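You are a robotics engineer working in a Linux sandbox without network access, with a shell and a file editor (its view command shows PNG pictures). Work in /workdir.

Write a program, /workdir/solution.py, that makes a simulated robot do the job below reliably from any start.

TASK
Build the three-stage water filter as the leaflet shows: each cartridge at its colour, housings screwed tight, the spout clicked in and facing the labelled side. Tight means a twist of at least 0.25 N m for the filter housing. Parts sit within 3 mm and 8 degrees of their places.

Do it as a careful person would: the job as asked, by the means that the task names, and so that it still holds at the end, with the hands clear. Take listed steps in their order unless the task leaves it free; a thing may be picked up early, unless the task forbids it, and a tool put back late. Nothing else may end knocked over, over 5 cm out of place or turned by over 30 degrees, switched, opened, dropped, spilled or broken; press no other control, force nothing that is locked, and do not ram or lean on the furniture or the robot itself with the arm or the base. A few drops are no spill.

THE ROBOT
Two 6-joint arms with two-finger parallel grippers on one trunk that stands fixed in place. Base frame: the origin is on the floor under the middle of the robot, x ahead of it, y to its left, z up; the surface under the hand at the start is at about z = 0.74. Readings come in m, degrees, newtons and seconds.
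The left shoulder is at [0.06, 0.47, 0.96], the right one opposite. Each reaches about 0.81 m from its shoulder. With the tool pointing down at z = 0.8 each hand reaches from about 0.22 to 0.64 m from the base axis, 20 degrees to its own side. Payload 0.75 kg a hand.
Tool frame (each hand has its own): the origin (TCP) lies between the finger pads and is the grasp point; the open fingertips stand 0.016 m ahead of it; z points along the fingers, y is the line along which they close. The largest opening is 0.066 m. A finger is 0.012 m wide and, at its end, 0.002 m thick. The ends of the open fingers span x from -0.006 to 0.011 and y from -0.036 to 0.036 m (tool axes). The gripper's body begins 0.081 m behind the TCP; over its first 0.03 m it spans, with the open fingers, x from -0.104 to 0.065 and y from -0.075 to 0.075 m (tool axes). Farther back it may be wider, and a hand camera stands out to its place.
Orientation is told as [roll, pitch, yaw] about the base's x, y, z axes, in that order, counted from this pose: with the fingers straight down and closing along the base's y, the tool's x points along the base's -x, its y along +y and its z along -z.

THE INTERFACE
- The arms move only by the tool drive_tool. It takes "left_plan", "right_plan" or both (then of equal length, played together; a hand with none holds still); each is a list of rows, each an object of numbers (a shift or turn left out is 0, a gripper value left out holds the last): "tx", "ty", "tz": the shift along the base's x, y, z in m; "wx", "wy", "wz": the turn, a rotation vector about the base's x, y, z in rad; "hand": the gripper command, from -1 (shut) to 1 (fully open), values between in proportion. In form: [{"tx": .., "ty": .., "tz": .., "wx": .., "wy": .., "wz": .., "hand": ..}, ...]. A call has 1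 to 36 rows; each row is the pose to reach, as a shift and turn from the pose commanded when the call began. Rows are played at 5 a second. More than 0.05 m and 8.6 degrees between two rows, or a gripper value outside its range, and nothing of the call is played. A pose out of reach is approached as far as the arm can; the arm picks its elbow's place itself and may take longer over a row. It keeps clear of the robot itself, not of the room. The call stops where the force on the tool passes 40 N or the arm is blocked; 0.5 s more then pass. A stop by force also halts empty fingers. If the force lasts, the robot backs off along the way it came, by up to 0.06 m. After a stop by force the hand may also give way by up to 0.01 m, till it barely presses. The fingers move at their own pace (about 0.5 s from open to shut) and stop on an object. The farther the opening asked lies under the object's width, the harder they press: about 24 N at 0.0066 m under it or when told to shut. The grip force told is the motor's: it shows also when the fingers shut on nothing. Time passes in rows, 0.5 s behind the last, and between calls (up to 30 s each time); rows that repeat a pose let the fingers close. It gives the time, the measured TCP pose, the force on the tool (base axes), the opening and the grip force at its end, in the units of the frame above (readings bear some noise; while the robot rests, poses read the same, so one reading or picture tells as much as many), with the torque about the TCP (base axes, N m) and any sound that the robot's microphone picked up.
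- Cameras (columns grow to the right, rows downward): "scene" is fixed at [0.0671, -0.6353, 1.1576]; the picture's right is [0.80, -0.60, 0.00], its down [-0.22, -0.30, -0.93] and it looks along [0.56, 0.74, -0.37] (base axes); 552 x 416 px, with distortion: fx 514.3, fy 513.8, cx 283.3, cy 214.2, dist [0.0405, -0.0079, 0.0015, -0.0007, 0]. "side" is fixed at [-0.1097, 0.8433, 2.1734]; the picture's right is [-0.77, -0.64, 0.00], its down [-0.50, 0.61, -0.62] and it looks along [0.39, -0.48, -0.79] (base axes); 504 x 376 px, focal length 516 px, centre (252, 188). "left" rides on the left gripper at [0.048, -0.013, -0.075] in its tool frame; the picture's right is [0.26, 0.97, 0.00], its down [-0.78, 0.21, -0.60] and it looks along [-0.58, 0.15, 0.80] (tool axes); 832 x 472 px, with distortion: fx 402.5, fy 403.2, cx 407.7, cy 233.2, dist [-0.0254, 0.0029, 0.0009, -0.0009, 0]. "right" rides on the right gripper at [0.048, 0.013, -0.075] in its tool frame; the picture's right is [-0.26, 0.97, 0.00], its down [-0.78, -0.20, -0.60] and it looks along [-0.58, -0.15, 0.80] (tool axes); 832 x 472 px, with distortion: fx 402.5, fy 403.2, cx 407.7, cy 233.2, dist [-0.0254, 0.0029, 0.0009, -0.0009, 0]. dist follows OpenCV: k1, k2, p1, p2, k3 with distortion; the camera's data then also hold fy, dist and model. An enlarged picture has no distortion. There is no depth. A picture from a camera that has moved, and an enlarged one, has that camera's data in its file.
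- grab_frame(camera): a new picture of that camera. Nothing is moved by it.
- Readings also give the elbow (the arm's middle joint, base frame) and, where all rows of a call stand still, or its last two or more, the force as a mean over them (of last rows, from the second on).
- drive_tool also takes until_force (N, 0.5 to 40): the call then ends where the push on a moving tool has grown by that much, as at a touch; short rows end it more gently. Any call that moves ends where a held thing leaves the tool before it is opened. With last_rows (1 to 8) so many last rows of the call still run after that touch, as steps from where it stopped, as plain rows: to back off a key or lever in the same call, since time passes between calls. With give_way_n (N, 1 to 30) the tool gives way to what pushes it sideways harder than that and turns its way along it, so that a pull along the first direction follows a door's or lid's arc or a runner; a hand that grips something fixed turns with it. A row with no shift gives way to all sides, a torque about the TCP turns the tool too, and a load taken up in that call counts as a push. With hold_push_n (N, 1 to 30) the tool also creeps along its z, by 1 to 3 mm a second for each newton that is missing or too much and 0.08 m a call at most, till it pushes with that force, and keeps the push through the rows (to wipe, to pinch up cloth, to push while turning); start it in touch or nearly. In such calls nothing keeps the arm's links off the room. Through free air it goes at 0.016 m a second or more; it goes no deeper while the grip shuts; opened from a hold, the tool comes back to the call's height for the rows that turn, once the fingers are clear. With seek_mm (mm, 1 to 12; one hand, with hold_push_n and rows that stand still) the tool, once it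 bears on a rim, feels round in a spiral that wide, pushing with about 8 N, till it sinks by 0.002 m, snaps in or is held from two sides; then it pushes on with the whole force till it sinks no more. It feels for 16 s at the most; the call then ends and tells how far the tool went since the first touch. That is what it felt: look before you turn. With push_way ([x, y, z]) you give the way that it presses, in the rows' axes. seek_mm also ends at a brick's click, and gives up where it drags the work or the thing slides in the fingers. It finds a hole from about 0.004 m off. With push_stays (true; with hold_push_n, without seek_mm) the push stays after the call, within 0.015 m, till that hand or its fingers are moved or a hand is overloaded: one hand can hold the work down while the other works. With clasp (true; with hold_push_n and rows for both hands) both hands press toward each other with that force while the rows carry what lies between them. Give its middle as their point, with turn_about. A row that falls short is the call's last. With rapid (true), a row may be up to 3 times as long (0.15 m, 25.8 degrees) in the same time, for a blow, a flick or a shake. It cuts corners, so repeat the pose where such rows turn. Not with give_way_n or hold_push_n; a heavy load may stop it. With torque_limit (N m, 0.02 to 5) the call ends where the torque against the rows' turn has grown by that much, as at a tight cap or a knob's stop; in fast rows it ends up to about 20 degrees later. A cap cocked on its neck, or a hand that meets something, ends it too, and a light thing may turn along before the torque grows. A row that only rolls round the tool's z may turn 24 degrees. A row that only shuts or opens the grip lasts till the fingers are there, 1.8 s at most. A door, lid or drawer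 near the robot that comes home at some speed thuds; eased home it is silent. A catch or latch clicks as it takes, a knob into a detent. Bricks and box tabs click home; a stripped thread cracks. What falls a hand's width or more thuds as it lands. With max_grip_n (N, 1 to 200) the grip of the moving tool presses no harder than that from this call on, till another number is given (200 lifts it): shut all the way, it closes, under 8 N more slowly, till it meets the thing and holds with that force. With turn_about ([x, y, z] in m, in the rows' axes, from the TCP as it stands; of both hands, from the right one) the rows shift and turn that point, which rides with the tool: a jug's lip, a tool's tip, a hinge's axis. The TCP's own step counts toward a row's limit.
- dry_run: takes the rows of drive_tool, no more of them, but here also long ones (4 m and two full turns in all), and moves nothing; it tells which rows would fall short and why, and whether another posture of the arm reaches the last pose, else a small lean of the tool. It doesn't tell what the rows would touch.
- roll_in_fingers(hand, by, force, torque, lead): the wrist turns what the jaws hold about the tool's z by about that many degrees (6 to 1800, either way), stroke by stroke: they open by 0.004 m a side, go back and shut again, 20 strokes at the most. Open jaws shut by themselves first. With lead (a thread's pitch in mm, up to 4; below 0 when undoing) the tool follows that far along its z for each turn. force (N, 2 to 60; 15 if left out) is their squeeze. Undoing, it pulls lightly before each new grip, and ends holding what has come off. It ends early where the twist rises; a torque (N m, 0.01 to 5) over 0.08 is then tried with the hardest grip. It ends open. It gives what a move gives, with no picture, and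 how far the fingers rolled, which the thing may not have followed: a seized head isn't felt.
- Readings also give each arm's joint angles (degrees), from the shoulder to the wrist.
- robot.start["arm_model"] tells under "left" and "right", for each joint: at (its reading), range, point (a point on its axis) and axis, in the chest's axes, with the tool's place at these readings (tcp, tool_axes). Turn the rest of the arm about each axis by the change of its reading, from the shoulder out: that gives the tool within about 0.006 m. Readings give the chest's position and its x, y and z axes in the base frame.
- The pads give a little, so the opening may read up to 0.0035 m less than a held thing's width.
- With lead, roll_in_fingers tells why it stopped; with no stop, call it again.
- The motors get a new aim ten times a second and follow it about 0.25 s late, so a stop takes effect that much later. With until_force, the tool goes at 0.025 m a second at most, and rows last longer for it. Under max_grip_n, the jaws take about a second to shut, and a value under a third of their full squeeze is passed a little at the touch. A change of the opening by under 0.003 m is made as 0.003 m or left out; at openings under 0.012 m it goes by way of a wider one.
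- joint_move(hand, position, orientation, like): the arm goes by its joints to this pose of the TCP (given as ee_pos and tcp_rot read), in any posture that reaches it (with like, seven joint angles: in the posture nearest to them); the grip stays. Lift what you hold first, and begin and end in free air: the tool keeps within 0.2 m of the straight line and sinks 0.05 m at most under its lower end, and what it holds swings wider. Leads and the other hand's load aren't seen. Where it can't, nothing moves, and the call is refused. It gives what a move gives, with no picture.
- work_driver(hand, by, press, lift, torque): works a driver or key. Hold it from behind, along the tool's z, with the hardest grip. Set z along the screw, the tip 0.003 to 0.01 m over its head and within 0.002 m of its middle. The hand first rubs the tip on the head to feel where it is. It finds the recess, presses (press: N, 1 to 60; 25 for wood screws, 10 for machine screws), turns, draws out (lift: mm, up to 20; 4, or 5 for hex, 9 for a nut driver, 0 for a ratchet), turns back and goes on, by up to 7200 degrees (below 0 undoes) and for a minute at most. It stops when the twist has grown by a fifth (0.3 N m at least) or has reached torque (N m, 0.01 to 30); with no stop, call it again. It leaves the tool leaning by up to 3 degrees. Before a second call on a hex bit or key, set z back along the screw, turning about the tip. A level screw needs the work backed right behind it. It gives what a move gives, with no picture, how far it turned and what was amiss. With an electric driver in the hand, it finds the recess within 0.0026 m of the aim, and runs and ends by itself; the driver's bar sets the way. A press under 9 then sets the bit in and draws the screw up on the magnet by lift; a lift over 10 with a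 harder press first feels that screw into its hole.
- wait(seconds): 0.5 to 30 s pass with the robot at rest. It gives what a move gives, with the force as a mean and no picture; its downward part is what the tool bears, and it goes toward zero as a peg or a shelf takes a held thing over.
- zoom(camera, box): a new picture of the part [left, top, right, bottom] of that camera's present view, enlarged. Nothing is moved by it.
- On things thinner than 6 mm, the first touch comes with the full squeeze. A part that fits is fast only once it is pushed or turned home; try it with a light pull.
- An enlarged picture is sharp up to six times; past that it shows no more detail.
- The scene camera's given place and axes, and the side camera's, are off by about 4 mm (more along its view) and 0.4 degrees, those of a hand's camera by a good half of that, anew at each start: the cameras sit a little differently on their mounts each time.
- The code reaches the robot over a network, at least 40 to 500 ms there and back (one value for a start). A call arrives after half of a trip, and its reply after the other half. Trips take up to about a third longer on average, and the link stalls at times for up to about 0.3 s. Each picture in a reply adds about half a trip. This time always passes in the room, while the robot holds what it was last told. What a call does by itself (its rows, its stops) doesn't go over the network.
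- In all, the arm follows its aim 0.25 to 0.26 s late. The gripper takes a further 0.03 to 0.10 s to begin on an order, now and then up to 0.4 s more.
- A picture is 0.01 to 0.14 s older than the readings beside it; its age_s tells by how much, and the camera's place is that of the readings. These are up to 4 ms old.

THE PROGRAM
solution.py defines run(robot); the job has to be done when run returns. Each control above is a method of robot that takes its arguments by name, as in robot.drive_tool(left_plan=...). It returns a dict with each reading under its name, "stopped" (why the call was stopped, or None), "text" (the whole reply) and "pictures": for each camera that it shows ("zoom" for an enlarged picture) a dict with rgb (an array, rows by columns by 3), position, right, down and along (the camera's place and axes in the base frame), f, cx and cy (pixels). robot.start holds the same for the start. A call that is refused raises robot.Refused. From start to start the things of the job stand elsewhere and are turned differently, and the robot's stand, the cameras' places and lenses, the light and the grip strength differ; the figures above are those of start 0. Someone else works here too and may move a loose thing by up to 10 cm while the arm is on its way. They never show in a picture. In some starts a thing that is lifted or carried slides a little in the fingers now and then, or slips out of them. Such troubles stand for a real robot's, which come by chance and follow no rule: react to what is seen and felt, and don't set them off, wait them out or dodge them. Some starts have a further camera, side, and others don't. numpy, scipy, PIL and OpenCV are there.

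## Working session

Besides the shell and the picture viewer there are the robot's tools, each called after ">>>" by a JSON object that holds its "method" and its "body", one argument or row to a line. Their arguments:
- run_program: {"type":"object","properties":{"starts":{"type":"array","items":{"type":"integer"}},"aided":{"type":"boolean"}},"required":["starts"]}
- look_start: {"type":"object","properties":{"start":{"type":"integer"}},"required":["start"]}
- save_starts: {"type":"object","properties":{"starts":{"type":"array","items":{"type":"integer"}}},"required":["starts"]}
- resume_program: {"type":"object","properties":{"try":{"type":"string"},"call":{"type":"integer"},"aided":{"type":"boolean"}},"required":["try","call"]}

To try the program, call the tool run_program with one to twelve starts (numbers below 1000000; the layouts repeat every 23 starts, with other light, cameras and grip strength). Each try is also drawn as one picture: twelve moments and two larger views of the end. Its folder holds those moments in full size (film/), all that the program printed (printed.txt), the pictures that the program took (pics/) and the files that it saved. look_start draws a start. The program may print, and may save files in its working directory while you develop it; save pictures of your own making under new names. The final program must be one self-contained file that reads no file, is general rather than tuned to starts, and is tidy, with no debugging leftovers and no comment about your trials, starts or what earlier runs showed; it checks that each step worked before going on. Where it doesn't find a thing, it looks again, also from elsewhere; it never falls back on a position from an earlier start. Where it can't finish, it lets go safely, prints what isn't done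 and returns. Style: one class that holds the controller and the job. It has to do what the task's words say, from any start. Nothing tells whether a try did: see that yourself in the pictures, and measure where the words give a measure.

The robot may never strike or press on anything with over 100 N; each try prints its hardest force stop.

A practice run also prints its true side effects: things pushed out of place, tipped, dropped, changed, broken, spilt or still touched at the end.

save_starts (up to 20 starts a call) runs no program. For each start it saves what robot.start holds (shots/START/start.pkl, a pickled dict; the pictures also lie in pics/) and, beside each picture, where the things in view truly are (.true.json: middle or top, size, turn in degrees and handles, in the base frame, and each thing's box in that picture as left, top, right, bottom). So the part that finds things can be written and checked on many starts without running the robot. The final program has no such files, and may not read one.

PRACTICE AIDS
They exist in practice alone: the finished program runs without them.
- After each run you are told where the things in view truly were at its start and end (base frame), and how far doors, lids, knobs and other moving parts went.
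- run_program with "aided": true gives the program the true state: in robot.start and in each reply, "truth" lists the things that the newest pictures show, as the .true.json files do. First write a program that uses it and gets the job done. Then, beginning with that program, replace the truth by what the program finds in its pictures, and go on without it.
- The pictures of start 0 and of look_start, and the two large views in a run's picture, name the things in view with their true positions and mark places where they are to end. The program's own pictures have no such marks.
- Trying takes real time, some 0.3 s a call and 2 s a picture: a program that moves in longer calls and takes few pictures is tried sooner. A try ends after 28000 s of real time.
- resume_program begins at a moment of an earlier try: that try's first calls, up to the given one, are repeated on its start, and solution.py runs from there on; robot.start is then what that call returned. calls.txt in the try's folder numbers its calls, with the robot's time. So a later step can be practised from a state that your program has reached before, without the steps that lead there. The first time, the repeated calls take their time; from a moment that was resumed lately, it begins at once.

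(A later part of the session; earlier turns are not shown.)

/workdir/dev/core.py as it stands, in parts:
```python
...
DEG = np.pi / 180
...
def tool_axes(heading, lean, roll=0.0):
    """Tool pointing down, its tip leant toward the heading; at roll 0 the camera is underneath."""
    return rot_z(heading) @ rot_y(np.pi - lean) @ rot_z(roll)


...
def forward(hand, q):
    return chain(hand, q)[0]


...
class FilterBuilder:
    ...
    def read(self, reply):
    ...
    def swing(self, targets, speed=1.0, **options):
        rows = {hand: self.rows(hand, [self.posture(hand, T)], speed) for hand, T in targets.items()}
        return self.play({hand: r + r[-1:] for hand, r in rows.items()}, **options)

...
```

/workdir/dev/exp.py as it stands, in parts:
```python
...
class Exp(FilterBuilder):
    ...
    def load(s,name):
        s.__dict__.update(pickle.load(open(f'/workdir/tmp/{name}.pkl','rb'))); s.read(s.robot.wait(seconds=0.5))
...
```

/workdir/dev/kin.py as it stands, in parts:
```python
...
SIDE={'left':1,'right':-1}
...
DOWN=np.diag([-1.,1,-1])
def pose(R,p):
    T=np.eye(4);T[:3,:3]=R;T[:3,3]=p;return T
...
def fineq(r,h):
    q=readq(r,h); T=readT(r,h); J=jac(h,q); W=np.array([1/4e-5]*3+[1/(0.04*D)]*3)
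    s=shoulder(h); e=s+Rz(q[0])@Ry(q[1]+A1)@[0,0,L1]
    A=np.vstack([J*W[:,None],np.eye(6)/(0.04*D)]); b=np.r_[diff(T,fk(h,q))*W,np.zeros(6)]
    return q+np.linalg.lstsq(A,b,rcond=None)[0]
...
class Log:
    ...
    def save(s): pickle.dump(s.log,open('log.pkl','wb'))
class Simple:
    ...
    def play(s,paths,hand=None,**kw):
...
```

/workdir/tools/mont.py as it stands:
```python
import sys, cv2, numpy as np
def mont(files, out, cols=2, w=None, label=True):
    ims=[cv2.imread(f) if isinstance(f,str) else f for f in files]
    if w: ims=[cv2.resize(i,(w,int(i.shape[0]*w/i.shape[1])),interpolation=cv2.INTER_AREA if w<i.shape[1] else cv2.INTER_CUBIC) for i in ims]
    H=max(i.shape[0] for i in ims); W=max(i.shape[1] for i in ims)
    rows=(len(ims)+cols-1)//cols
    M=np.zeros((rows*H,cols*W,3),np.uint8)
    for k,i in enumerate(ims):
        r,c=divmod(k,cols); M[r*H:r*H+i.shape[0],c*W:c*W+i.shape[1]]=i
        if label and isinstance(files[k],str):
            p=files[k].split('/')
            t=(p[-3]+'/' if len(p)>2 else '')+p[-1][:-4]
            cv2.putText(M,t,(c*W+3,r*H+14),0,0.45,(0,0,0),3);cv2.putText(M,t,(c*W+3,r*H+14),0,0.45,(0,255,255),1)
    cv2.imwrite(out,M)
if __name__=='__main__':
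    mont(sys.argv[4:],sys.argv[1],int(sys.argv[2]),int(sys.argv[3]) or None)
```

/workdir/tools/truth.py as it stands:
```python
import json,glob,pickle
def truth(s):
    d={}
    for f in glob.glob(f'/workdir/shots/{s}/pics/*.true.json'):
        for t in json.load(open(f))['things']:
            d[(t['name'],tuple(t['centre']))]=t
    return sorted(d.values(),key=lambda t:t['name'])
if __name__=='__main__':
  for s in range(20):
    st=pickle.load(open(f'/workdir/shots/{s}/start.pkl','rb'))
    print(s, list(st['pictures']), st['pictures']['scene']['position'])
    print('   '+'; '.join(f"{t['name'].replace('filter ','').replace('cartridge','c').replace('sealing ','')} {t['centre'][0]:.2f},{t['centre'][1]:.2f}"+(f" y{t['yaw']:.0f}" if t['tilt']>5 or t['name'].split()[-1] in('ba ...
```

>>> {"method": "resume_program", "body": {
  "try": "007_start14",
  "call": 42,
  "aided": true
}}

```text
start 14: the program ran to its end; ended at 169 s after 66 calls; force stops 0; side effects: trio housing0 is still touched; picture: runs/014_start14/film.png
truly, at the start (base frame, m): filter base middle [0.475, 0.031, 0.77], turned -166.0 degrees; sealing ring middle [0.47, 0.277, 0.753], turned -86.0 degrees; white filter cartridge middle [0.639, 0.385, 0.79], turned -86.0 degrees; sealing ring middle [0.558, 0.284, 0.753], turned -86.0 degrees; black filter cartridge middle [0.463, 0.372, 0.79], turned -86.0 degrees; sealing ring middle [0.646, 0.29, 0.753], turned -86.0 degrees; orange filter cartridge middle [0.551, 0.378, 0.79], turned -86.0 degrees; filter housing middle [0.395, -0.257, 0.768], turned -97.0 degrees; filter housing middle [0.583, -0.226, 0.801], turned -90.0 degrees; filter housing middle [0.671, -0.225, 0.801], turned -90.0 degrees; filter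 spout middle [0.583, -0.326, 0.818], turned -90.0 degrees; cartridge tray middle [0.555, 0.329, 0.747], turned -86.0 degrees; housing tray middle [0.584, -0.271, 0.751], turned -90.0 degrees
truly, at the end (base frame, m): filter base middle [0.475, 0.031, 0.77], turned -166.0 degrees; sealing ring middle [0.47, 0.277, 0.753], turned -86.0 degrees; white filter cartridge middle [0.639, 0.385, 0.79], turned -86.0 degrees; sealing ring middle [0.558, 0.284, 0.753], turned -86.0 degrees; black filter cartridge middle [0.463, 0.372, 0.79], turned -86.0 degrees; sealing ring middle [0.646, 0.29, 0.753], turned -86.0 degrees; orange filter cartridge middle [0.551, 0.378, 0.79], turned -86.0 degrees; filter housing middle [0.396, -0.255, 0.888], turned -98.0 degrees; filter housing middle [0.583, -0.227, 0.801], turned -90.0 degrees; filter housing middle [0.671, -0.227, 0.801], turned -90.0 degrees; filter spout middle [0.348, 0.031, 0.846], turned -169.0 degrees; housing tray middle [0.582, -0.272, 0.751], turned -90.0 degrees; cartridge tray middle [0.555, 0.329, 0.747], turned -86.0 degrees
(np.float64(0.0003835550666807698), 2)
grip 6 76.8 [ 596.93 -325.02  881.54] z [ 0.04  0.   -1.  ] w 8.0 26.0 F [11.1, 3.2, 0.8] [-0.03, 0.07, 0.09] lag [ 0.24  2.03  0.45 -0.02 -0.14 -0.07]
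[([0.583, -0.326, 0.818], -90.0, 2, [0.743, 0.894])]
[([0.583, -0.326, 0.858], -90.0, 2, [0.782, 0.934])]
[([0.341, 0.01, 0.907], -165.0, 0, [0.832, 0.981])]
(np.float64(0.0038190277879561465), 8) [([0.349, 0.027, 0.868], -165.0, 1, [0.793, 0.943])]
[([0.349, 0.026, 0.865], -166.0, 1, [0.79, 0.94])]
down 33 118.3 [353.79  10.11 919.01] z [ 0.   -0.01 -1.  ] w 8.0 25.6 F [5.5, 8.2, -1.8] [0.13, -0.03, -0.07] lag [ 0.15  2.36  0.15 -0.01  0.23  0.27]
[([0.35, 0.027, 0.858], -165.0, 2, [0.782, 0.933])]
down 35 120.3 [353.25  11.16 914.83] z [-0.   -0.01 -1.  ] w 8.0 26.0 F [8.6, 14.4, 1.2] [-0.08, -0.01, -0.03] lag [ 0.    2.37 -0.4  -0.1   0.6   0.06]
[([0.349, 0.028, 0.853], -164.0, 2, [0.778, 0.929])]
down 37 122.1 [353.48  11.38 908.71] z [ 0. -0. -1.] w 8.0 25.7 F [3.2, 5.7, -1.6] [-0.03, 0.04, -0.01] lag [ 0.    2.24 -0.14  0.14  0.29  0.05]
[([0.349, 0.028, 0.847], -164.0, 3, [0.772, 0.922])]
down 39 124.7 [352.67   9.4  908.64] z [ 0.   -0.01 -1.  ] w 8.0 25.7 F [-1.3, -2.3, 2.1] [-0.16, 0.01, -0.05] lag [-0.02  0.25  0.9   0.06 -0.23 -0.02]
[([0.348, 0.027, 0.847], -164.0, 2, [0.772, 0.923])]
down 41 126.9 [352.31   9.43 907.15] z [-0.   -0.01 -1.  ] w 7.0 25.5 F [-5.6, -7.9, 6.8] [-0.12, 0.03, -0.04] lag [-0.02 -0.46  0.74  0.   -0.32 -0.01]
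[([0.348, 0.026, 0.848], -164.0, 2, [0.772, 0.923])]
[([0.348, 0.031, 0.846], -169.0, 3, [0.77, 0.922])]
[ 45.69  46.47  80.65 -19.35  77.04 -27.82]
grip 55 145.9 [ 398.26 -216.78  768.08] z [-0.06 -0.5  -0.86] w 54.2 26.0 F [-1.2, -2.5, 3.5] [0.01, 0.08, 0.01] lag [-0.12  0.58  0.34  0.07  0.01 -0.1 ]
[([0.395, -0.256, 0.884], -95.0, 85, [0.851, 0.917])]
[([0.395, -0.255, 0.886], -96.0, 85, [0.853, 0.919])]
[([0.396, -0.255, 0.887], -97.0, 85, [0.854, 0.92])]
[([0.396, -0.254, 0.888], -98.0, 84, [0.854, 0.921])]
```

```bash
cd /workdir; head -8 runs/014_start14/printed.txt | cut -c1-200; python - <<'E'
import sys; sys.path.insert(0,'tools')
from mont import mont
import glob
F=sorted(glob.glob('runs/014_start14/pics/*_right.png'))[-8:]+sorted(glob.glob('runs/014_start14/pics/*_zoom.png'))
mont(F,'tmp/a.png',4,480)
E
```

```text
(np.float64(0.0003835550666807698), 2)
grip 6 76.8 [ 596.93 -325.02  881.54] z [ 0.04  0.   -1.  ] w 8.0 26.0 F [11.1, 3.2, 0.8] [-0.03, 0.07, 0.09] lag [ 0.24  2.03  0.45 -0.02 -0.14 -0.07]
[([0.583, -0.326, 0.818], -90.0, 2, [0.743, 0.894])]
[([0.583, -0.326, 0.858], -90.0, 2, [0.782, 0.934])]
[([0.341, 0.01, 0.907], -165.0, 0, [0.832, 0.981])]
(np.float64(0.0038190277879561465), 8) [([0.349, 0.027, 0.868], -165.0, 1, [0.793, 0.943])]
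[([0.349, 0.026, 0.865], -166.0, 1, [0.79, 0.94])]
down 33 118.3 [353.79  10.11 919.01] z [ 0.   -0.01 -1.  ] w 8.0 25.6 F [5.5, 8.2, -1.8] [0.13, -0.03, -0.07] lag [ 0.15  2.36  0.15 -0.01  0.23  0.27]
```

View /workdir/tmp/a.png

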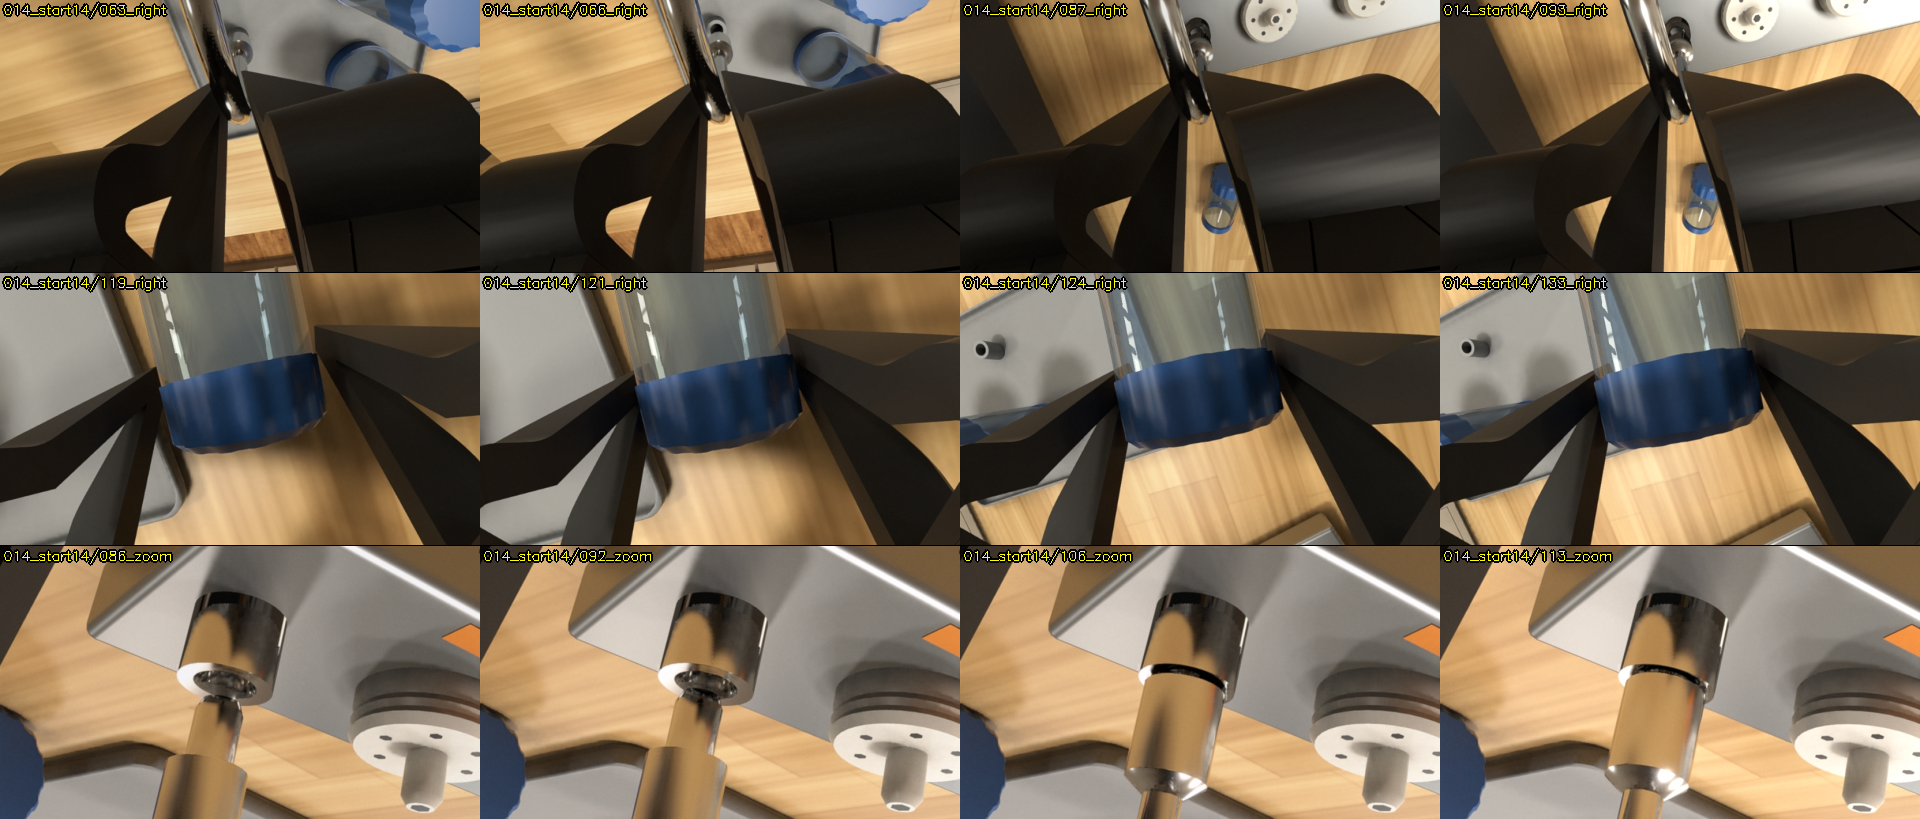

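```bash
cd /workdir
python - <<'E'
import sys; sys.path.insert(0,'/workdir/dev')
from off import *
def show(run,h,a,b):
    L=pickle.load(open(f'/workdir/runs/{run}/log.pkl','rb'))
    q0=None
    for e in L[a-1:b]:
        r=e['r']
        if 't' not in r: continue
        q=kin.fineq(r,h)/DEG; cmd=e['note'][h]['cmd']/DEG
        if q0 is None: q0=q; print(q0)
        print(e['n'],e['call'][:4],r['t'],'cmd',cmd-q0,'q',q-q0,np.array(r[h+'_ee_pos'])*1000)
show('014_start14','right',14,34)
show('011_start14','right',15,23)
show('011_start14','right',31,48)
E
```

```text
[ 59.08  49.07  36.84  -1.41  93.3  136.34]
15 driv 89.0 cmd [ 0.22 -1.03  0.03 -0.15 -0.76  0.2 ] q [0. 0. 0. 0. 0. 0.] [355.9  14.5 933.4]
16 driv 90.2 cmd [ 0.22 -2.67  0.96 -0.15 -1.2   0.2 ] q [ 0.02  0.01  0.45 -0.01 -0.78  0.07] [356.4  15.7 931. ]
17 driv 91.3 cmd [ 0.22 -3.01  1.41 -0.15 -0.45  0.2 ] q [ 0.03 -0.77  2.09 -0.12 -1.06  0.07] [354.7  12.2 930.1]
18 driv 92.4 cmd [ 0.22 -1.03  0.03  0.23 -0.13  0.2 ] q [ 0.04 -0.65  1.55  0.01 -0.51  0.08] [354.1  12.3 931.7]
19 driv 93.5 cmd [-0.22 -0.91 -0.29  0.23 -0.76  0.2 ] q [ 0.03  0.05  0.3   0.17 -0.93  0.08] [356.3  16.9 931.3]
20 driv 94.6 cmd [-0.22 -2.67  0.96 -0.15 -0.45  0.2 ] q [ 0.02 -0.49  1.68  0.01 -0.66  0.07] [354.3  12.2 929.4]
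21 driv 95.7 cmd [-0.22 -2.67  0.03 -0.15 -0.45  0.2 ] q [-0.07 -0.61  1.33  0.   -0.61  0.08] [355.5  12.6 932.4]
22 driv 96.8 cmd [ 0.22 -1.03 -0.14 -0.15 -0.45  0.2 ] q [ 0.07 -0.46  0.93 -0.13 -0.63  0.09] [355.4  14.2 933.1]
23 driv 97.9 cmd [-0.22 -1.03  0.96  0.23 -0.45  0.2 ] q [ 0.1  -0.35  1.19  0.3  -0.28  0.12] [352.8  13.3 930.6]
28 wait 114.8 cmd [-0.22 -1.03  0.96  0.23 -0.45  0.2 ] q [-0.01 -0.06  1.15  0.38 -0.21  0.16] [353.4  12.6 927.9]
33 driv 118.3 cmd [-0.15 -2.84  3.39 -0.15 -3.01 -0.29] q [-0.   -0.48  3.54 -0.15 -2.79 -0.02] [355.6  12.9 919.6]
[25.39 35.4  73.98 -1.39 49.81  1.96]
15 driv 320.6 cmd [ 0.24  0.11 -1.07  0.31 -0.19  0.03] q [0. 0. 0. 0. 0. 0.] [ 582.2 -226.2  883.9]
16 driv 321.7 cmd [ 0.24  0.54 -2.02  0.5   0.25  0.03] q [-0.02  0.34  0.02  0.2   0.18 -0.02] [ 581.  -226.4  880.1]
17 driv 322.8 cmd [ 0.24  0.72 -2.69  0.5   0.25  0.03] q [-0.    0.52 -0.52  0.19  0.15 -0.06] [ 583.3 -225.2  881.7]
18 driv 323.9 cmd [ 0.24  0.72 -2.98  0.5   0.25  0.03] q [-0.01  0.76 -1.3   0.38  0.38 -0.08] [ 585.6 -223.6  883.8]
19 driv 325.0 cmd [ 0.24 -1.41 -1.07  0.08 -0.19  0.03] q [-0.01  0.25 -0.19  0.01  0.03 -0.44] [ 582.7 -226.   882.5]
20 driv 326.1 cmd [ 0.24  0.11 -2.02  0.43  0.25  0.37] q [ 0.01  0.24 -0.3   0.31  0.23 -0.14] [ 582.2 -225.2  883. ]
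21 driv 327.2 cmd [ 0.24  0.37 -2.46  0.43  0.25  0.55] q [ 0.01  0.56 -0.97  0.36  0.57 -0.17] [ 583.8 -224.3  883.6]
22 driv 328.3 cmd [ 0.24  0.37 -2.46  0.08 -0.19  0.75] q [ 0.01  0.65 -1.11  0.08  0.03  0.26] [ 586.2 -224.   884.2]
23 driv 329.4 cmd [ 0.24  0.37 -1.07  0.43  0.25  0.75] q [-0.    0.67 -0.44  0.39  0.52  0.26] [ 581.4 -225.5  879.2]
[54.37 38.38 47.21 -1.32 73.9   1.91]
31 driv 342.6 cmd [-0.19 -1.87 -0.91  0.07 -0.32 -0.04] q [0. 0. 0. 0. 0. 0.] [414.3  16.7 994.3]
32 driv 343.7 cmd [-0.3  -0.29 -1.89  0.35 -0.32 -0.04] q [-0.   -0.01  0.2   0.08 -1.02  0.04] [415.7  19.1 994.4]
33 driv 344.8 cmd [-0.35 -0.12 -2.56  0.43  0.42 -0.04] q [-0.09 -0.04 -0.08  0.43 -0.01 -0.01] [414.   17.2 995.2]
34 driv 345.9 cmd [-0.35  0.07 -3.03  0.01  0.42 -0.04] q [-0.09  0.   -0.54  0.14  0.18 -0.02] [415.2  17.2 997.5]
35 driv 347.0 cmd [-0.35  0.23 -3.19  0.01 -0.32 -0.04] q [-0.09  0.02 -0.54 -0.06 -0.53  0.02] [417.1  18.7 998.2]
36 driv 348.1 cmd [-0.35  0.38 -3.35  0.35  0.12 -0.04] q [-0.13  0.13 -0.89  0.34  0.01 -0.02] [416.   18.6 998.6]
37 driv 349.2 cmd [ 0.14  0.38 -0.91  0.01  0.12 -0.04] q [-0.1   0.17  0.71  0.02 -1.01 -0.09] [415.9  17.2 989.1]
38 driv 350.3 cmd [ 0.14  0.38 -1.89  0.35  0.85  0.42] q [-0.07  0.12  0.45 -0.01  0.17 -0.08] [413.9  14.8 989.9]
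39 driv 351.4 cmd [ 0.14  0.45 -2.74  0.5  -0.32  0.6 ] q [-0.08  0.52 -0.42  0.21 -0.52  0.41] [416.3  19.2 992.2]
40 driv 355.1 cmd [ -0.05   1.21  14.06   0.16 -16.79  -0.09] q [ -0.06   1.42  15.09   0.04 -16.53  -0.01] [413.8  16.  902.5]
41 driv 356.2 cmd [ -0.05   1.43  13.09   0.36 -16.35  -0.09] q [ -0.06   1.43  15.11  -0.1  -16.52   0.03] [414.   15.7 902.3]
42 driv 357.3 cmd [ -0.05   1.64  12.47   0.56 -16.29  -0.09] q [ -0.05   1.45  14.93   0.3  -16.5    0.02] [413.4  17.  903.2]
43 driv 358.4 cmd [ -0.05   1.83  11.97   0.01 -16.29  -0.09] q [ -0.05   1.66  14.32   0.01 -16.5   -0.09] [415.5  18.5 904.9]
44 driv 359.5 cmd [ -0.05   1.83  11.89   0.36 -16.29   0.41] q [ -0.05   1.69  14.25   0.24 -16.64   0.04] [415.4  19.5 905.2]
45 driv 360.6 cmd [ -0.05   1.83  11.89   0.36 -16.15   0.41] q [ -0.05   1.73  14.15   0.24 -16.6    0.04] [415.5  19.7 905.3]
46 driv 361.7 cmd [ -0.05   1.83  11.89   0.36 -16.04   0.41] q [ -0.05   1.74  14.15   0.24 -16.64   0.04] [415.6  19.8 905.3]
47 driv 362.8 cmd [ -0.05   1.83  11.89   0.36 -15.9    0.41] q [ -0.05   1.75  14.15   0.24 -16.65   0.04] [415.6  19.8 905.2]
48 driv 363.9 cmd [ -0.05   1.83  11.89   0.36 -15.76   0.41] q [ -0.05   1.8   13.99   0.05 -15.91   0.04] [415.1  18.  904.8]
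```

```bash
cd /workdir; cat > solution.py <<'E'
import sys; sys.path.insert(0,'/workdir/dev')
from exp import *
def run(robot):
    c=Exp(robot); c.load('a14')
    try:
        c.swing({'right':pose(tool_axes(55*DEG,10*DEG),[0.40,-0.03,0.92]),'left':pose(tool_axes(0,25*DEG),[0.5,0.47,0.92])})
        E=np.eye(6)*DEG
        for dither in (0,2):
          for j,step,n in ((5,0.25,10),(4,0.1,12),(0,0.07,12),(2,0.25,12),(1,0.2,12)):
            q0={h:a.q.copy() for h,a in c.arms.items()}; out={h:[] for h in SIDE}; c0={h:a.command.copy() for h,a in c.arms.items()}
            for k in list(range(1,n+1))+list(range(n-1,-1,-1)):
                c.play({h:[c0[h]+E[j]*step*k+E[5]*d for d in ((dither,-dither,0) if dither else (0,))] for h in SIDE})
                for h,a in c.arms.items(): out[h].append((a.q-c0[h])[[j,4]]/DEG)
            for h in SIDE:
                print(dither,j,h[0],' '.join('%.2f'%x[0] for x in out[h]))
                if j in(1,2): print('    wrist',' '.join('%.2f'%x[1] for x in out[h]))
    finally: c.robot.save()
E
```

```text
(no output)
```

>>> {"method": "resume_program", "body": {
  "try": "007_start14",
  "call": 42
}}

```text
start 14: the program ran to its end; ended at 331 s after 234 calls; force stops 0; side effects: none; picture: runs/015_start14/film.png
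truly, at the start (base frame, m): filter base middle [0.475, 0.031, 0.77], turned -166.0 degrees; sealing ring middle [0.47, 0.277, 0.753], turned -86.0 degrees; white filter cartridge middle [0.639, 0.385, 0.79], turned -86.0 degrees; sealing ring middle [0.558, 0.284, 0.753], turned -86.0 degrees; black filter cartridge middle [0.463, 0.372, 0.79], turned -86.0 degrees; sealing ring middle [0.646, 0.29, 0.753], turned -86.0 degrees; orange filter cartridge middle [0.551, 0.378, 0.79], turned -86.0 degrees; filter housing middle [0.395, -0.257, 0.768], turned -97.0 degrees; filter housing middle [0.583, -0.226, 0.801], turned -90.0 degrees; filter housing middle [0.671, -0.225, 0.801], turned -90.0 degrees; filter spout middle [0.583, -0.326, 0.818], turned -90.0 degrees; cartridge tray middle [0.555, 0.329, 0.747], turned -86.0 degrees; housing tray middle [0.584, -0.271, 0.751], turned -90.0 degrees
truly, at the end (base frame, m): filter base middle [0.475, 0.031, 0.77], turned -166.0 degrees; sealing ring middle [0.47, 0.277, 0.753], turned -86.0 degrees; white filter cartridge middle [0.639, 0.385, 0.79], turned -86.0 degrees; sealing ring middle [0.558, 0.284, 0.753], turned -86.0 degrees; black filter cartridge middle [0.463, 0.372, 0.79], turned -86.0 degrees; sealing ring middle [0.646, 0.29, 0.753], turned -86.0 degrees; orange filter cartridge middle [0.551, 0.378, 0.79], turned -86.0 degrees; filter housing middle [0.395, -0.257, 0.768], turned -97.0 degrees; filter housing middle [0.583, -0.226, 0.801], turned -90.0 degrees; filter housing middle [0.671, -0.225, 0.801], turned -90.0 degrees; filter spout middle [0.583, -0.326, 0.818], turned -90.0 degrees; cartridge tray middle [0.555, 0.329, 0.747], turned -86.0 degrees; housing tray middle [0.584, -0.271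, 0.751], turned -90.0 degrees; water filter leaflet middle [0.836, 0.031, 0.873], turned -89.0 degrees
3.16 3.07 2.82 2.72 2.63 2.59 2.32 2.32 2.09 1.33 1.35 1.31 1.11
    wrist -0.18 0.01 -0.20 -0.09 -0.10 0.20 0.20 -0.11 -0.26 -0.26 0.51 0.44 0.46 0.41 0.51 0.23 0.19 0.33 -0.29 -0.00 0.61 0.46 -0.09 0.10
0 1 l 0.72 0.75 0.84 0.94 1.39 1.49 1.74 1.92 2.21 2.45 2.54 2.63 2.67 2.63 2.63 2.62 2.62 2.60 2.60 2.37 2.24 2.01 1.78 1.76
    wrist 0.50 0.05 0.01 -0.23 0.28 0.12 0.07 -0.13 -0.24 0.17 0.07 -0.30 -0.11 0.17 0.22 0.38 0.40 0.21 0.28 -0.01 0.31 0.27 0.18 0.20
0 1 r 1.06 1.07 1.09 1.51 1.63 1.79 2.09 2.38 2.53 2.54 2.86 2.91 2.92 2.96 2.95 2.95 2.95 2.89 2.90 2.70 2.60 2.60 2.08 2.07
    wrist -0.09 0.04 -0.11 0.11 -0.10 -0.17 0.13 0.39 0.20 -0.10 0.32 0.22 0.32 0.21 0.42 0.12 0.12 0.22 0.48 -0.32 -0.28 0.38 -0.17 0.14
2 5 l 0.11 0.05 -0.05 0.81 1.23 1.01 1.84 1.57 1.82 2.55 2.52 1.69 1.08 1.24 0.95 0.67 0.94 -0.08 -0.40 -0.49
2 5 r -0.07 -0.10 0.30 0.48 0.73 0.98 1.30 1.63 1.49 1.89 1.59 1.44 1.20 1.11 0.71 0.49 0.32 -0.02 -0.18 -0.68
2 4 l 0.28 0.35 0.46 0.58 0.72 0.59 0.77 0.81 1.04 1.29 1.10 1.46 1.18 0.99 0.79 0.57 0.96 0.80 0.77 0.55 0.46 0.36 0.26 0.17
2 4 r 0.12 0.23 0.24 0.45 0.70 0.80 0.80 0.91 0.80 1.13 1.04 1.39 1.09 0.81 1.02 0.94 0.93 1.04 0.43 0.21 0.66 0.50 0.30 0.41
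2 0 l -0.02 -0.02 0.20 0.20 0.43 0.52 0.51 0.50 0.51 0.52 0.59 0.77 0.78 0.76 0.76 0.76 0.68 0.66 0.58 0.48 0.45 0.43 0.32 0.32
2 0 r -0.03 -0.03 -0.02 -0.00 0.07 0.18 0.18 0.20 0.31 0.48 0.56 0.61 0.63 0.63 0.64 0.63 0.61 0.60 0.48 0.45 0.38 0.39 0.27 0.20
2 2 l 0.48 0.59 0.84 1.19 1.41 1.51 1.95 2.29 2.29 2.54 2.83 3.28 3.30 3.22 3.07 2.82 2.53 2.39 2.12 1.79 1.59 1.37 0.96 0.69
    wrist 0.08 0.27 0.26 0.07 0.19 0.40 0.28 0.18 0.38 0.15 0.17 -0.02 0.30 0.08 0.38 0.29 0.08 0.30 0.28 0.27 0.37 0.27 0.39 0.30
2 2 r 0.30 1.01 1.03 1.13 1.51 1.74 1.91 2.24 2.52 2.75 2.77 3.44 3.25 3.03 2.96 2.95 2.12 2.05 2.03 1.63 1.32 1.23 0.93 0.80
    wrist 0.36 -0.19 0.40 0.12 -0.02 0.32 0.00 0.03 0.10 0.31 0.42 -0.17 0.14 -0.19 -0.20 0.11 0.50 0.31 0.09 0.12 0.03 0.11 0.29 0.30
2 1 l 0.81 0.81 0.97 1.22 1.58 1.77 1.99 2.12 2.28 2.57 2.58 2.77 2.80 2.79 2.78 2.78 2.77 2.66 2.41 2.20 2.13 1.83 1.61 1.43
    wrist 0.16 0.31 0.28 0.06 0.08 0.12 0.08 0.19 0.18 0.39 0.28 0.29 -0.02 0.18 0.08 0.04 -0.05 0.10 0.13 0.07 0.27 0.21 0.06 0.11
2 1 r 1.17 1.17 1.36 1.45 1.62 1.91 2.14 2.20 2.30 2.84 2.87 3.14 3.16 3.20 3.18 3.17 3.16 3.12 3.00 2.58 2.53 2.52 2.23 2.18
    wrist 0.34 0.34 0.24 0.01 -0.05 0.07 0.21 -0.08 -0.24 0.14 -0.06 0.29 0.65 0.09 -0.11 0.30 0.11 0.00 0.18 -0.11 0.20 0.30 0.10 0.59
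```

```bash
cd /workdir; head -16 runs/015_start14/printed.txt
```

```text
0 5 l -0.49 0.00 0.14 0.15 0.90 1.03 1.03 2.14 2.13 2.12 2.12 2.11 2.14 2.01 2.03 1.53 1.53 1.53 0.85 0.85
0 5 r 0.30 0.32 0.32 0.32 0.81 1.21 1.20 1.83 1.90 2.01 2.01 2.10 2.10 2.11 1.41 1.31 1.31 0.52 0.52 0.33
0 4 l -0.10 0.32 0.32 0.49 0.60 0.59 0.57 0.47 0.60 0.66 0.66 1.08 1.08 1.09 1.29 1.29 0.67 0.68 0.68 0.68 0.68 0.44 0.45 0.51
0 4 r -0.15 0.43 0.43 0.43 0.32 0.23 0.11 0.73 0.73 0.92 0.82 0.82 0.82 0.83 0.83 1.03 1.02 0.97 0.98 0.96 0.75 0.72 0.31 0.32
0 0 l -0.03 -0.03 -0.02 -0.02 -0.01 0.00 0.09 0.29 0.39 0.41 0.49 0.50 0.51 0.51 0.52 0.52 0.52 0.51 0.51 0.51 0.51 0.32 0.14 0.11
0 0 r -0.07 -0.07 -0.07 -0.09 -0.02 0.07 0.12 0.16 0.32 0.40 0.44 0.63 0.63 0.63 0.64 0.63 0.63 0.63 0.49 0.48 0.47 0.38 0.30 0.21
0 2 l 0.62 0.65 0.71 1.28 1.43 1.52 1.70 1.97 2.56 2.61 2.66 3.08 3.10 3.09 3.10 2.97 2.70 2.19 2.12 1.82 1.53 1.41 1.00 0.94
    wrist -0.03 0.07 0.31 -0.01 0.01 0.21 0.37 0.17 -0.16 0.49 0.29 0.20 0.27 0.27 0.38 0.37 0.31 0.56 0.40 0.49 0.61 0.57 0.67 0.50
0 2 r 0.73 0.74 1.02 1.22 1.54 1.53 1.62 2.46 2.65 3.13 3.17 3.16 3.07 2.82 2.72 2.63 2.59 2.32 2.32 2.09 1.33 1.35 1.31 1.11
    wrist -0.18 0.01 -0.20 -0.09 -0.10 0.20 0.20 -0.11 -0.26 -0.26 0.51 0.44 0.46 0.41 0.51 0.23 0.19 0.33 -0.29 -0.00 0.61 0.46 -0.09 0.10
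0 1 l 0.72 0.75 0.84 0.94 1.39 1.49 1.74 1.92 2.21 2.45 2.54 2.63 2.67 2.63 2.63 2.62 2.62 2.60 2.60 2.37 2.24 2.01 1.78 1.76
    wrist 0.50 0.05 0.01 -0.23 0.28 0.12 0.07 -0.13 -0.24 0.17 0.07 -0.30 -0.11 0.17 0.22 0.38 0.40 0.21 0.28 -0.01 0.31 0.27 0.18 0.20
0 1 r 1.06 1.07 1.09 1.51 1.63 1.79 2.09 2.38 2.53 2.54 2.86 2.91 2.92 2.96 2.95 2.95 2.95 2.89 2.90 2.70 2.60 2.60 2.08 2.07
    wrist -0.09 0.04 -0.11 0.11 -0.10 -0.17 0.13 0.39 0.20 -0.10 0.32 0.22 0.32 0.21 0.42 0.12 0.12 0.22 0.48 -0.32 -0.28 0.38 -0.17 0.14
2 5 l 0.11 0.05 -0.05 0.81 1.23 1.01 1.84 1.57 1.82 2.55 2.52 1.69 1.08 1.24 0.95 0.67 0.94 -0.08 -0.40 -0.49
2 5 r -0.07 -0.10 0.30 0.48 0.73 0.98 1.30 1.63 1.49 1.89 1.59 1.44 1.20 1.11 0.71 0.49 0.32 -0.02 -0.18 -0.68
```

```bash
cd /workdir; cat > solution.py <<'E'
import sys; sys.path.insert(0,'/workdir/dev')
from exp import *
def run(robot):
    c=Exp(robot); c.load('a14')
    def jm(hand,q):
        T = forward(hand, q)
        like = np.insert(q * [-SIDE[hand], 1, 1, -SIDE[hand], 1, -SIDE[hand]], 2, 0) / DEG
        angles = Rotation.from_matrix(T[:3, :3] @ DOWN).as_euler("xyz", degrees=True)
        c.read(c.robot.joint_move(hand=hand, position=T[:3, 3].tolist(), orientation=angles.tolist(), like=like.tolist())); c.arms[hand].command=q
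    try:
        h='right'; a=c.arms[h]
        c.swing({'right':pose(tool_axes(55*DEG,10*DEG),[0.40,-0.03,0.92])})
        E=np.eye(6)*DEG
        for j,step,n in ((5,0.25,10),(4,0.1,12),(0,0.07,12),(2,0.25,12),(1,0.2,12)):
            c0=a.command.copy(); out=[]; t=c.reply['t']
            for k in list(range(1,n+1))+list(range(n-1,-1,-1)):
                jm(h,c0+E[j]*step*k); out.append((a.q-c0)[[j,4]]/DEG)
            print(j,round(c.reply['t']-t),':',' '.join('%.2f'%x[0] for x in out))
            if j in(1,2): print('    wrist',' '.join('%.2f'%x[1] for x in out))
    finally: c.robot.save()
E
```

```text
(no output)
```

>>> {"method": "resume_program", "body": {
  "try": "007_start14",
  "call": 42
}}

```text
start 14: the program ran to its end; ended at 176 s after 118 calls; force stops 0; side effects: none; picture: runs/016_start14/film.png
truly, at the start (base frame, m): filter base middle [0.475, 0.031, 0.77], turned -166.0 degrees; sealing ring middle [0.47, 0.277, 0.753], turned -86.0 degrees; white filter cartridge middle [0.639, 0.385, 0.79], turned -86.0 degrees; sealing ring middle [0.558, 0.284, 0.753], turned -86.0 degrees; black filter cartridge middle [0.463, 0.372, 0.79], turned -86.0 degrees; sealing ring middle [0.646, 0.29, 0.753], turned -86.0 degrees; orange filter cartridge middle [0.551, 0.378, 0.79], turned -86.0 degrees; filter housing middle [0.395, -0.257, 0.768], turned -97.0 degrees; filter housing middle [0.583, -0.226, 0.801], turned -90.0 degrees; filter housing middle [0.671, -0.225, 0.801], turned -90.0 degrees; filter spout middle [0.583, -0.326, 0.818], turned -90.0 degrees; cartridge tray middle [0.555, 0.329, 0.747], turned -86.0 degrees; housing tray middle [0.584, -0.271, 0.751], turned -90.0 degrees
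truly, at the end (base frame, m): filter base middle [0.475, 0.031, 0.77], turned -166.0 degrees; sealing ring middle [0.47, 0.277, 0.753], turned -86.0 degrees; white filter cartridge middle [0.639, 0.385, 0.79], turned -86.0 degrees; sealing ring middle [0.558, 0.284, 0.753], turned -86.0 degrees; black filter cartridge middle [0.463, 0.372, 0.79], turned -86.0 degrees; sealing ring middle [0.646, 0.29, 0.753], turned -86.0 degrees; orange filter cartridge middle [0.551, 0.378, 0.79], turned -86.0 degrees; filter housing middle [0.395, -0.257, 0.768], turned -97.0 degrees; filter housing middle [0.583, -0.226, 0.801], turned -90.0 degrees; filter housing middle [0.671, -0.225, 0.801], turned -90.0 degrees; filter spout middle [0.583, -0.326, 0.818], turned -90.0 degrees; housing tray middle [0.584, -0.271, 0.751], turned -90.0 degrees; cartridge tray middle [0.555, 0.329, 0.747], turned -86.0 degrees; water filter leaflet middle [0.836, 0.031, 0.873], turned -89.0 degrees
5 18 : 0.42 0.42 0.42 0.58 0.58 0.89 1.42 1.58 1.58 1.99 2.00 2.00 1.89 1.79 1.79 1.09 0.98 0.93 0.53 0.54
4 22 : -0.19 0.41 0.61 0.61 0.55 0.85 0.85 0.82 0.94 0.95 0.95 0.91 0.91 0.91 0.99 1.03 1.00 0.90 0.90 0.90 0.91 1.11 0.60 0.71
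0 22 : -0.06 -0.06 -0.05 -0.04 0.07 0.13 0.18 0.24 0.35 0.41 0.46 0.56 0.57 0.57 0.58 0.58 0.58 0.57 0.57 0.56 0.56 0.42 0.29 0.28
2 22 : 0.77 0.94 1.56 1.58 1.61 1.86 2.40 2.44 2.63 2.65 3.25 3.28 3.25 2.95 2.96 2.83 2.54 2.12 2.16 1.62 1.24 1.16 0.93 0.91
    wrist 0.14 -0.10 -0.55 -0.21 0.37 0.04 -0.39 0.03 -0.18 0.03 -0.39 0.03 0.21 0.55 0.43 0.01 0.21 0.50 0.02 0.39 0.52 0.51 -0.20 -0.02
1 22 : 1.14 1.16 1.15 1.22 1.37 1.42 1.78 1.93 1.99 2.44 2.75 2.92 2.93 2.89 2.90 2.94 2.93 2.91 2.90 2.91 2.85 2.48 2.47 2.40
    wrist -0.01 -0.02 -0.17 -0.29 -0.10 -0.29 -0.17 -0.10 -0.47 0.10 0.19 0.07 0.16 0.13 0.03 0.59 -0.01 0.21 0.18 0.61 0.32 0.14 0.35 0.42
```

```bash
cd /workdir
cat runs/014_start14/pics/085_left.json; echo; cat runs/014_start14/pics/086_zoom.json; echo; cat runs/013_start14/pics/072_zoom.json; echo; python - <<'E'
import sys; sys.path.insert(0,'/workdir/dev')
from off import *
from truth import truth
print(cv2.imread('/workdir/runs/014_start14/pics/086_zoom.png').shape)
for run in ('006_start14','006_start4','006_start8','004_start2','002_start0'):
  try: L=pickle.load(open(f'/workdir/runs/{run}/log.pkl','rb'))
  except: continue
  print([t for e in L for t in e['r'].get('truth',[]) if 'leaf' in t['name']][:1])
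L=pickle.load(open(f'/workdir/runs/014_start14/log.pkl','rb'))
print([(e['call'],e['kw'].get('box'),round(e['wall']-p['wall'],1)) for p,e in zip(L,L[1:]) if e['call'] in('zoom','grab_frame')][:14])
print([e['r'] for e in L if e['call']=='zoom'][0].keys())
E
```

```text
{"position": [0.2099, 0.1803, 0.8892], "right": [0.5589, 0.8125, -0.1654], "down": [0.4273, -0.1112, 0.8972], "along": [0.7107, -0.5722, -0.4094], "f": 402.5, "cx": 407.7, "cy": 233.2, "fy": 403.2, "dist": [-0.0254, 0.0029, 0.0009, -0.0009, 0], "model": "radial", "age_s": 0.11}
{"position": [0.2099, 0.1803, 0.8892], "right": [0.5589, 0.8125, -0.1654], "down": [0.4273, -0.1112, 0.8972], "along": [0.7107, -0.5722, -0.4094], "f": 1719.3, "cx": 719.3, "cy": 280.9, "age_s": 0.099}
{"position": [0.2104, 0.1801, 0.8897], "right": [0.5583, 0.8128, -0.166], "down": [0.4265, -0.1097, 0.8978], "along": [0.7116, -0.572, -0.4079], "f": 621.8, "cx": 647.7, "cy": 95.6, "age_s": 0.089}
(474, 832, 3)
[{'name': 'water filter leaflet', 'centre': [0.836, 0.031, 0.873], 'size': [0.42, 0.193, 0.265], 'yaw': -89.0, 'tilt': 0, 'foot_top_z': [0.74, 1.005]}]
[{'name': 'water filter leaflet', 'centre': [0.835, 0.05, 0.873], 'size': [0.42, 0.193, 0.265], 'yaw': -90.0, 'tilt': 0, 'foot_top_z': [0.74, 1.005]}]
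[{'name': 'water filter leaflet', 'centre': [0.827, 0.01, 0.873], 'size': [0.42, 0.193, 0.265], 'yaw': -89.0, 'tilt': 0, 'foot_top_z': [0.74, 1.005]}]
[]
[('grab_frame', None, 1.0), ('grab_frame', None, 0.9), ('grab_frame', None, 0.8), ('grab_frame', None, 0.5), ('grab_frame', None, 0.6), ('grab_frame', None, 0.6), ('grab_frame', None, 1.2), ('zoom', [240, 168, 434, 278], 0.8), ('grab_frame', None, 0.9), ('grab_frame', None, 0.6), ('grab_frame', None, 0.8), ('zoom', [240, 169, 434, 280], 0.8), ('grab_frame', None, 0.8), ('grab_frame', None, 0.6)]
dict_keys(['stopped', 'text', '4.27 times; it has an f, cx and cy of its own', 'truth', 'cams'])
```

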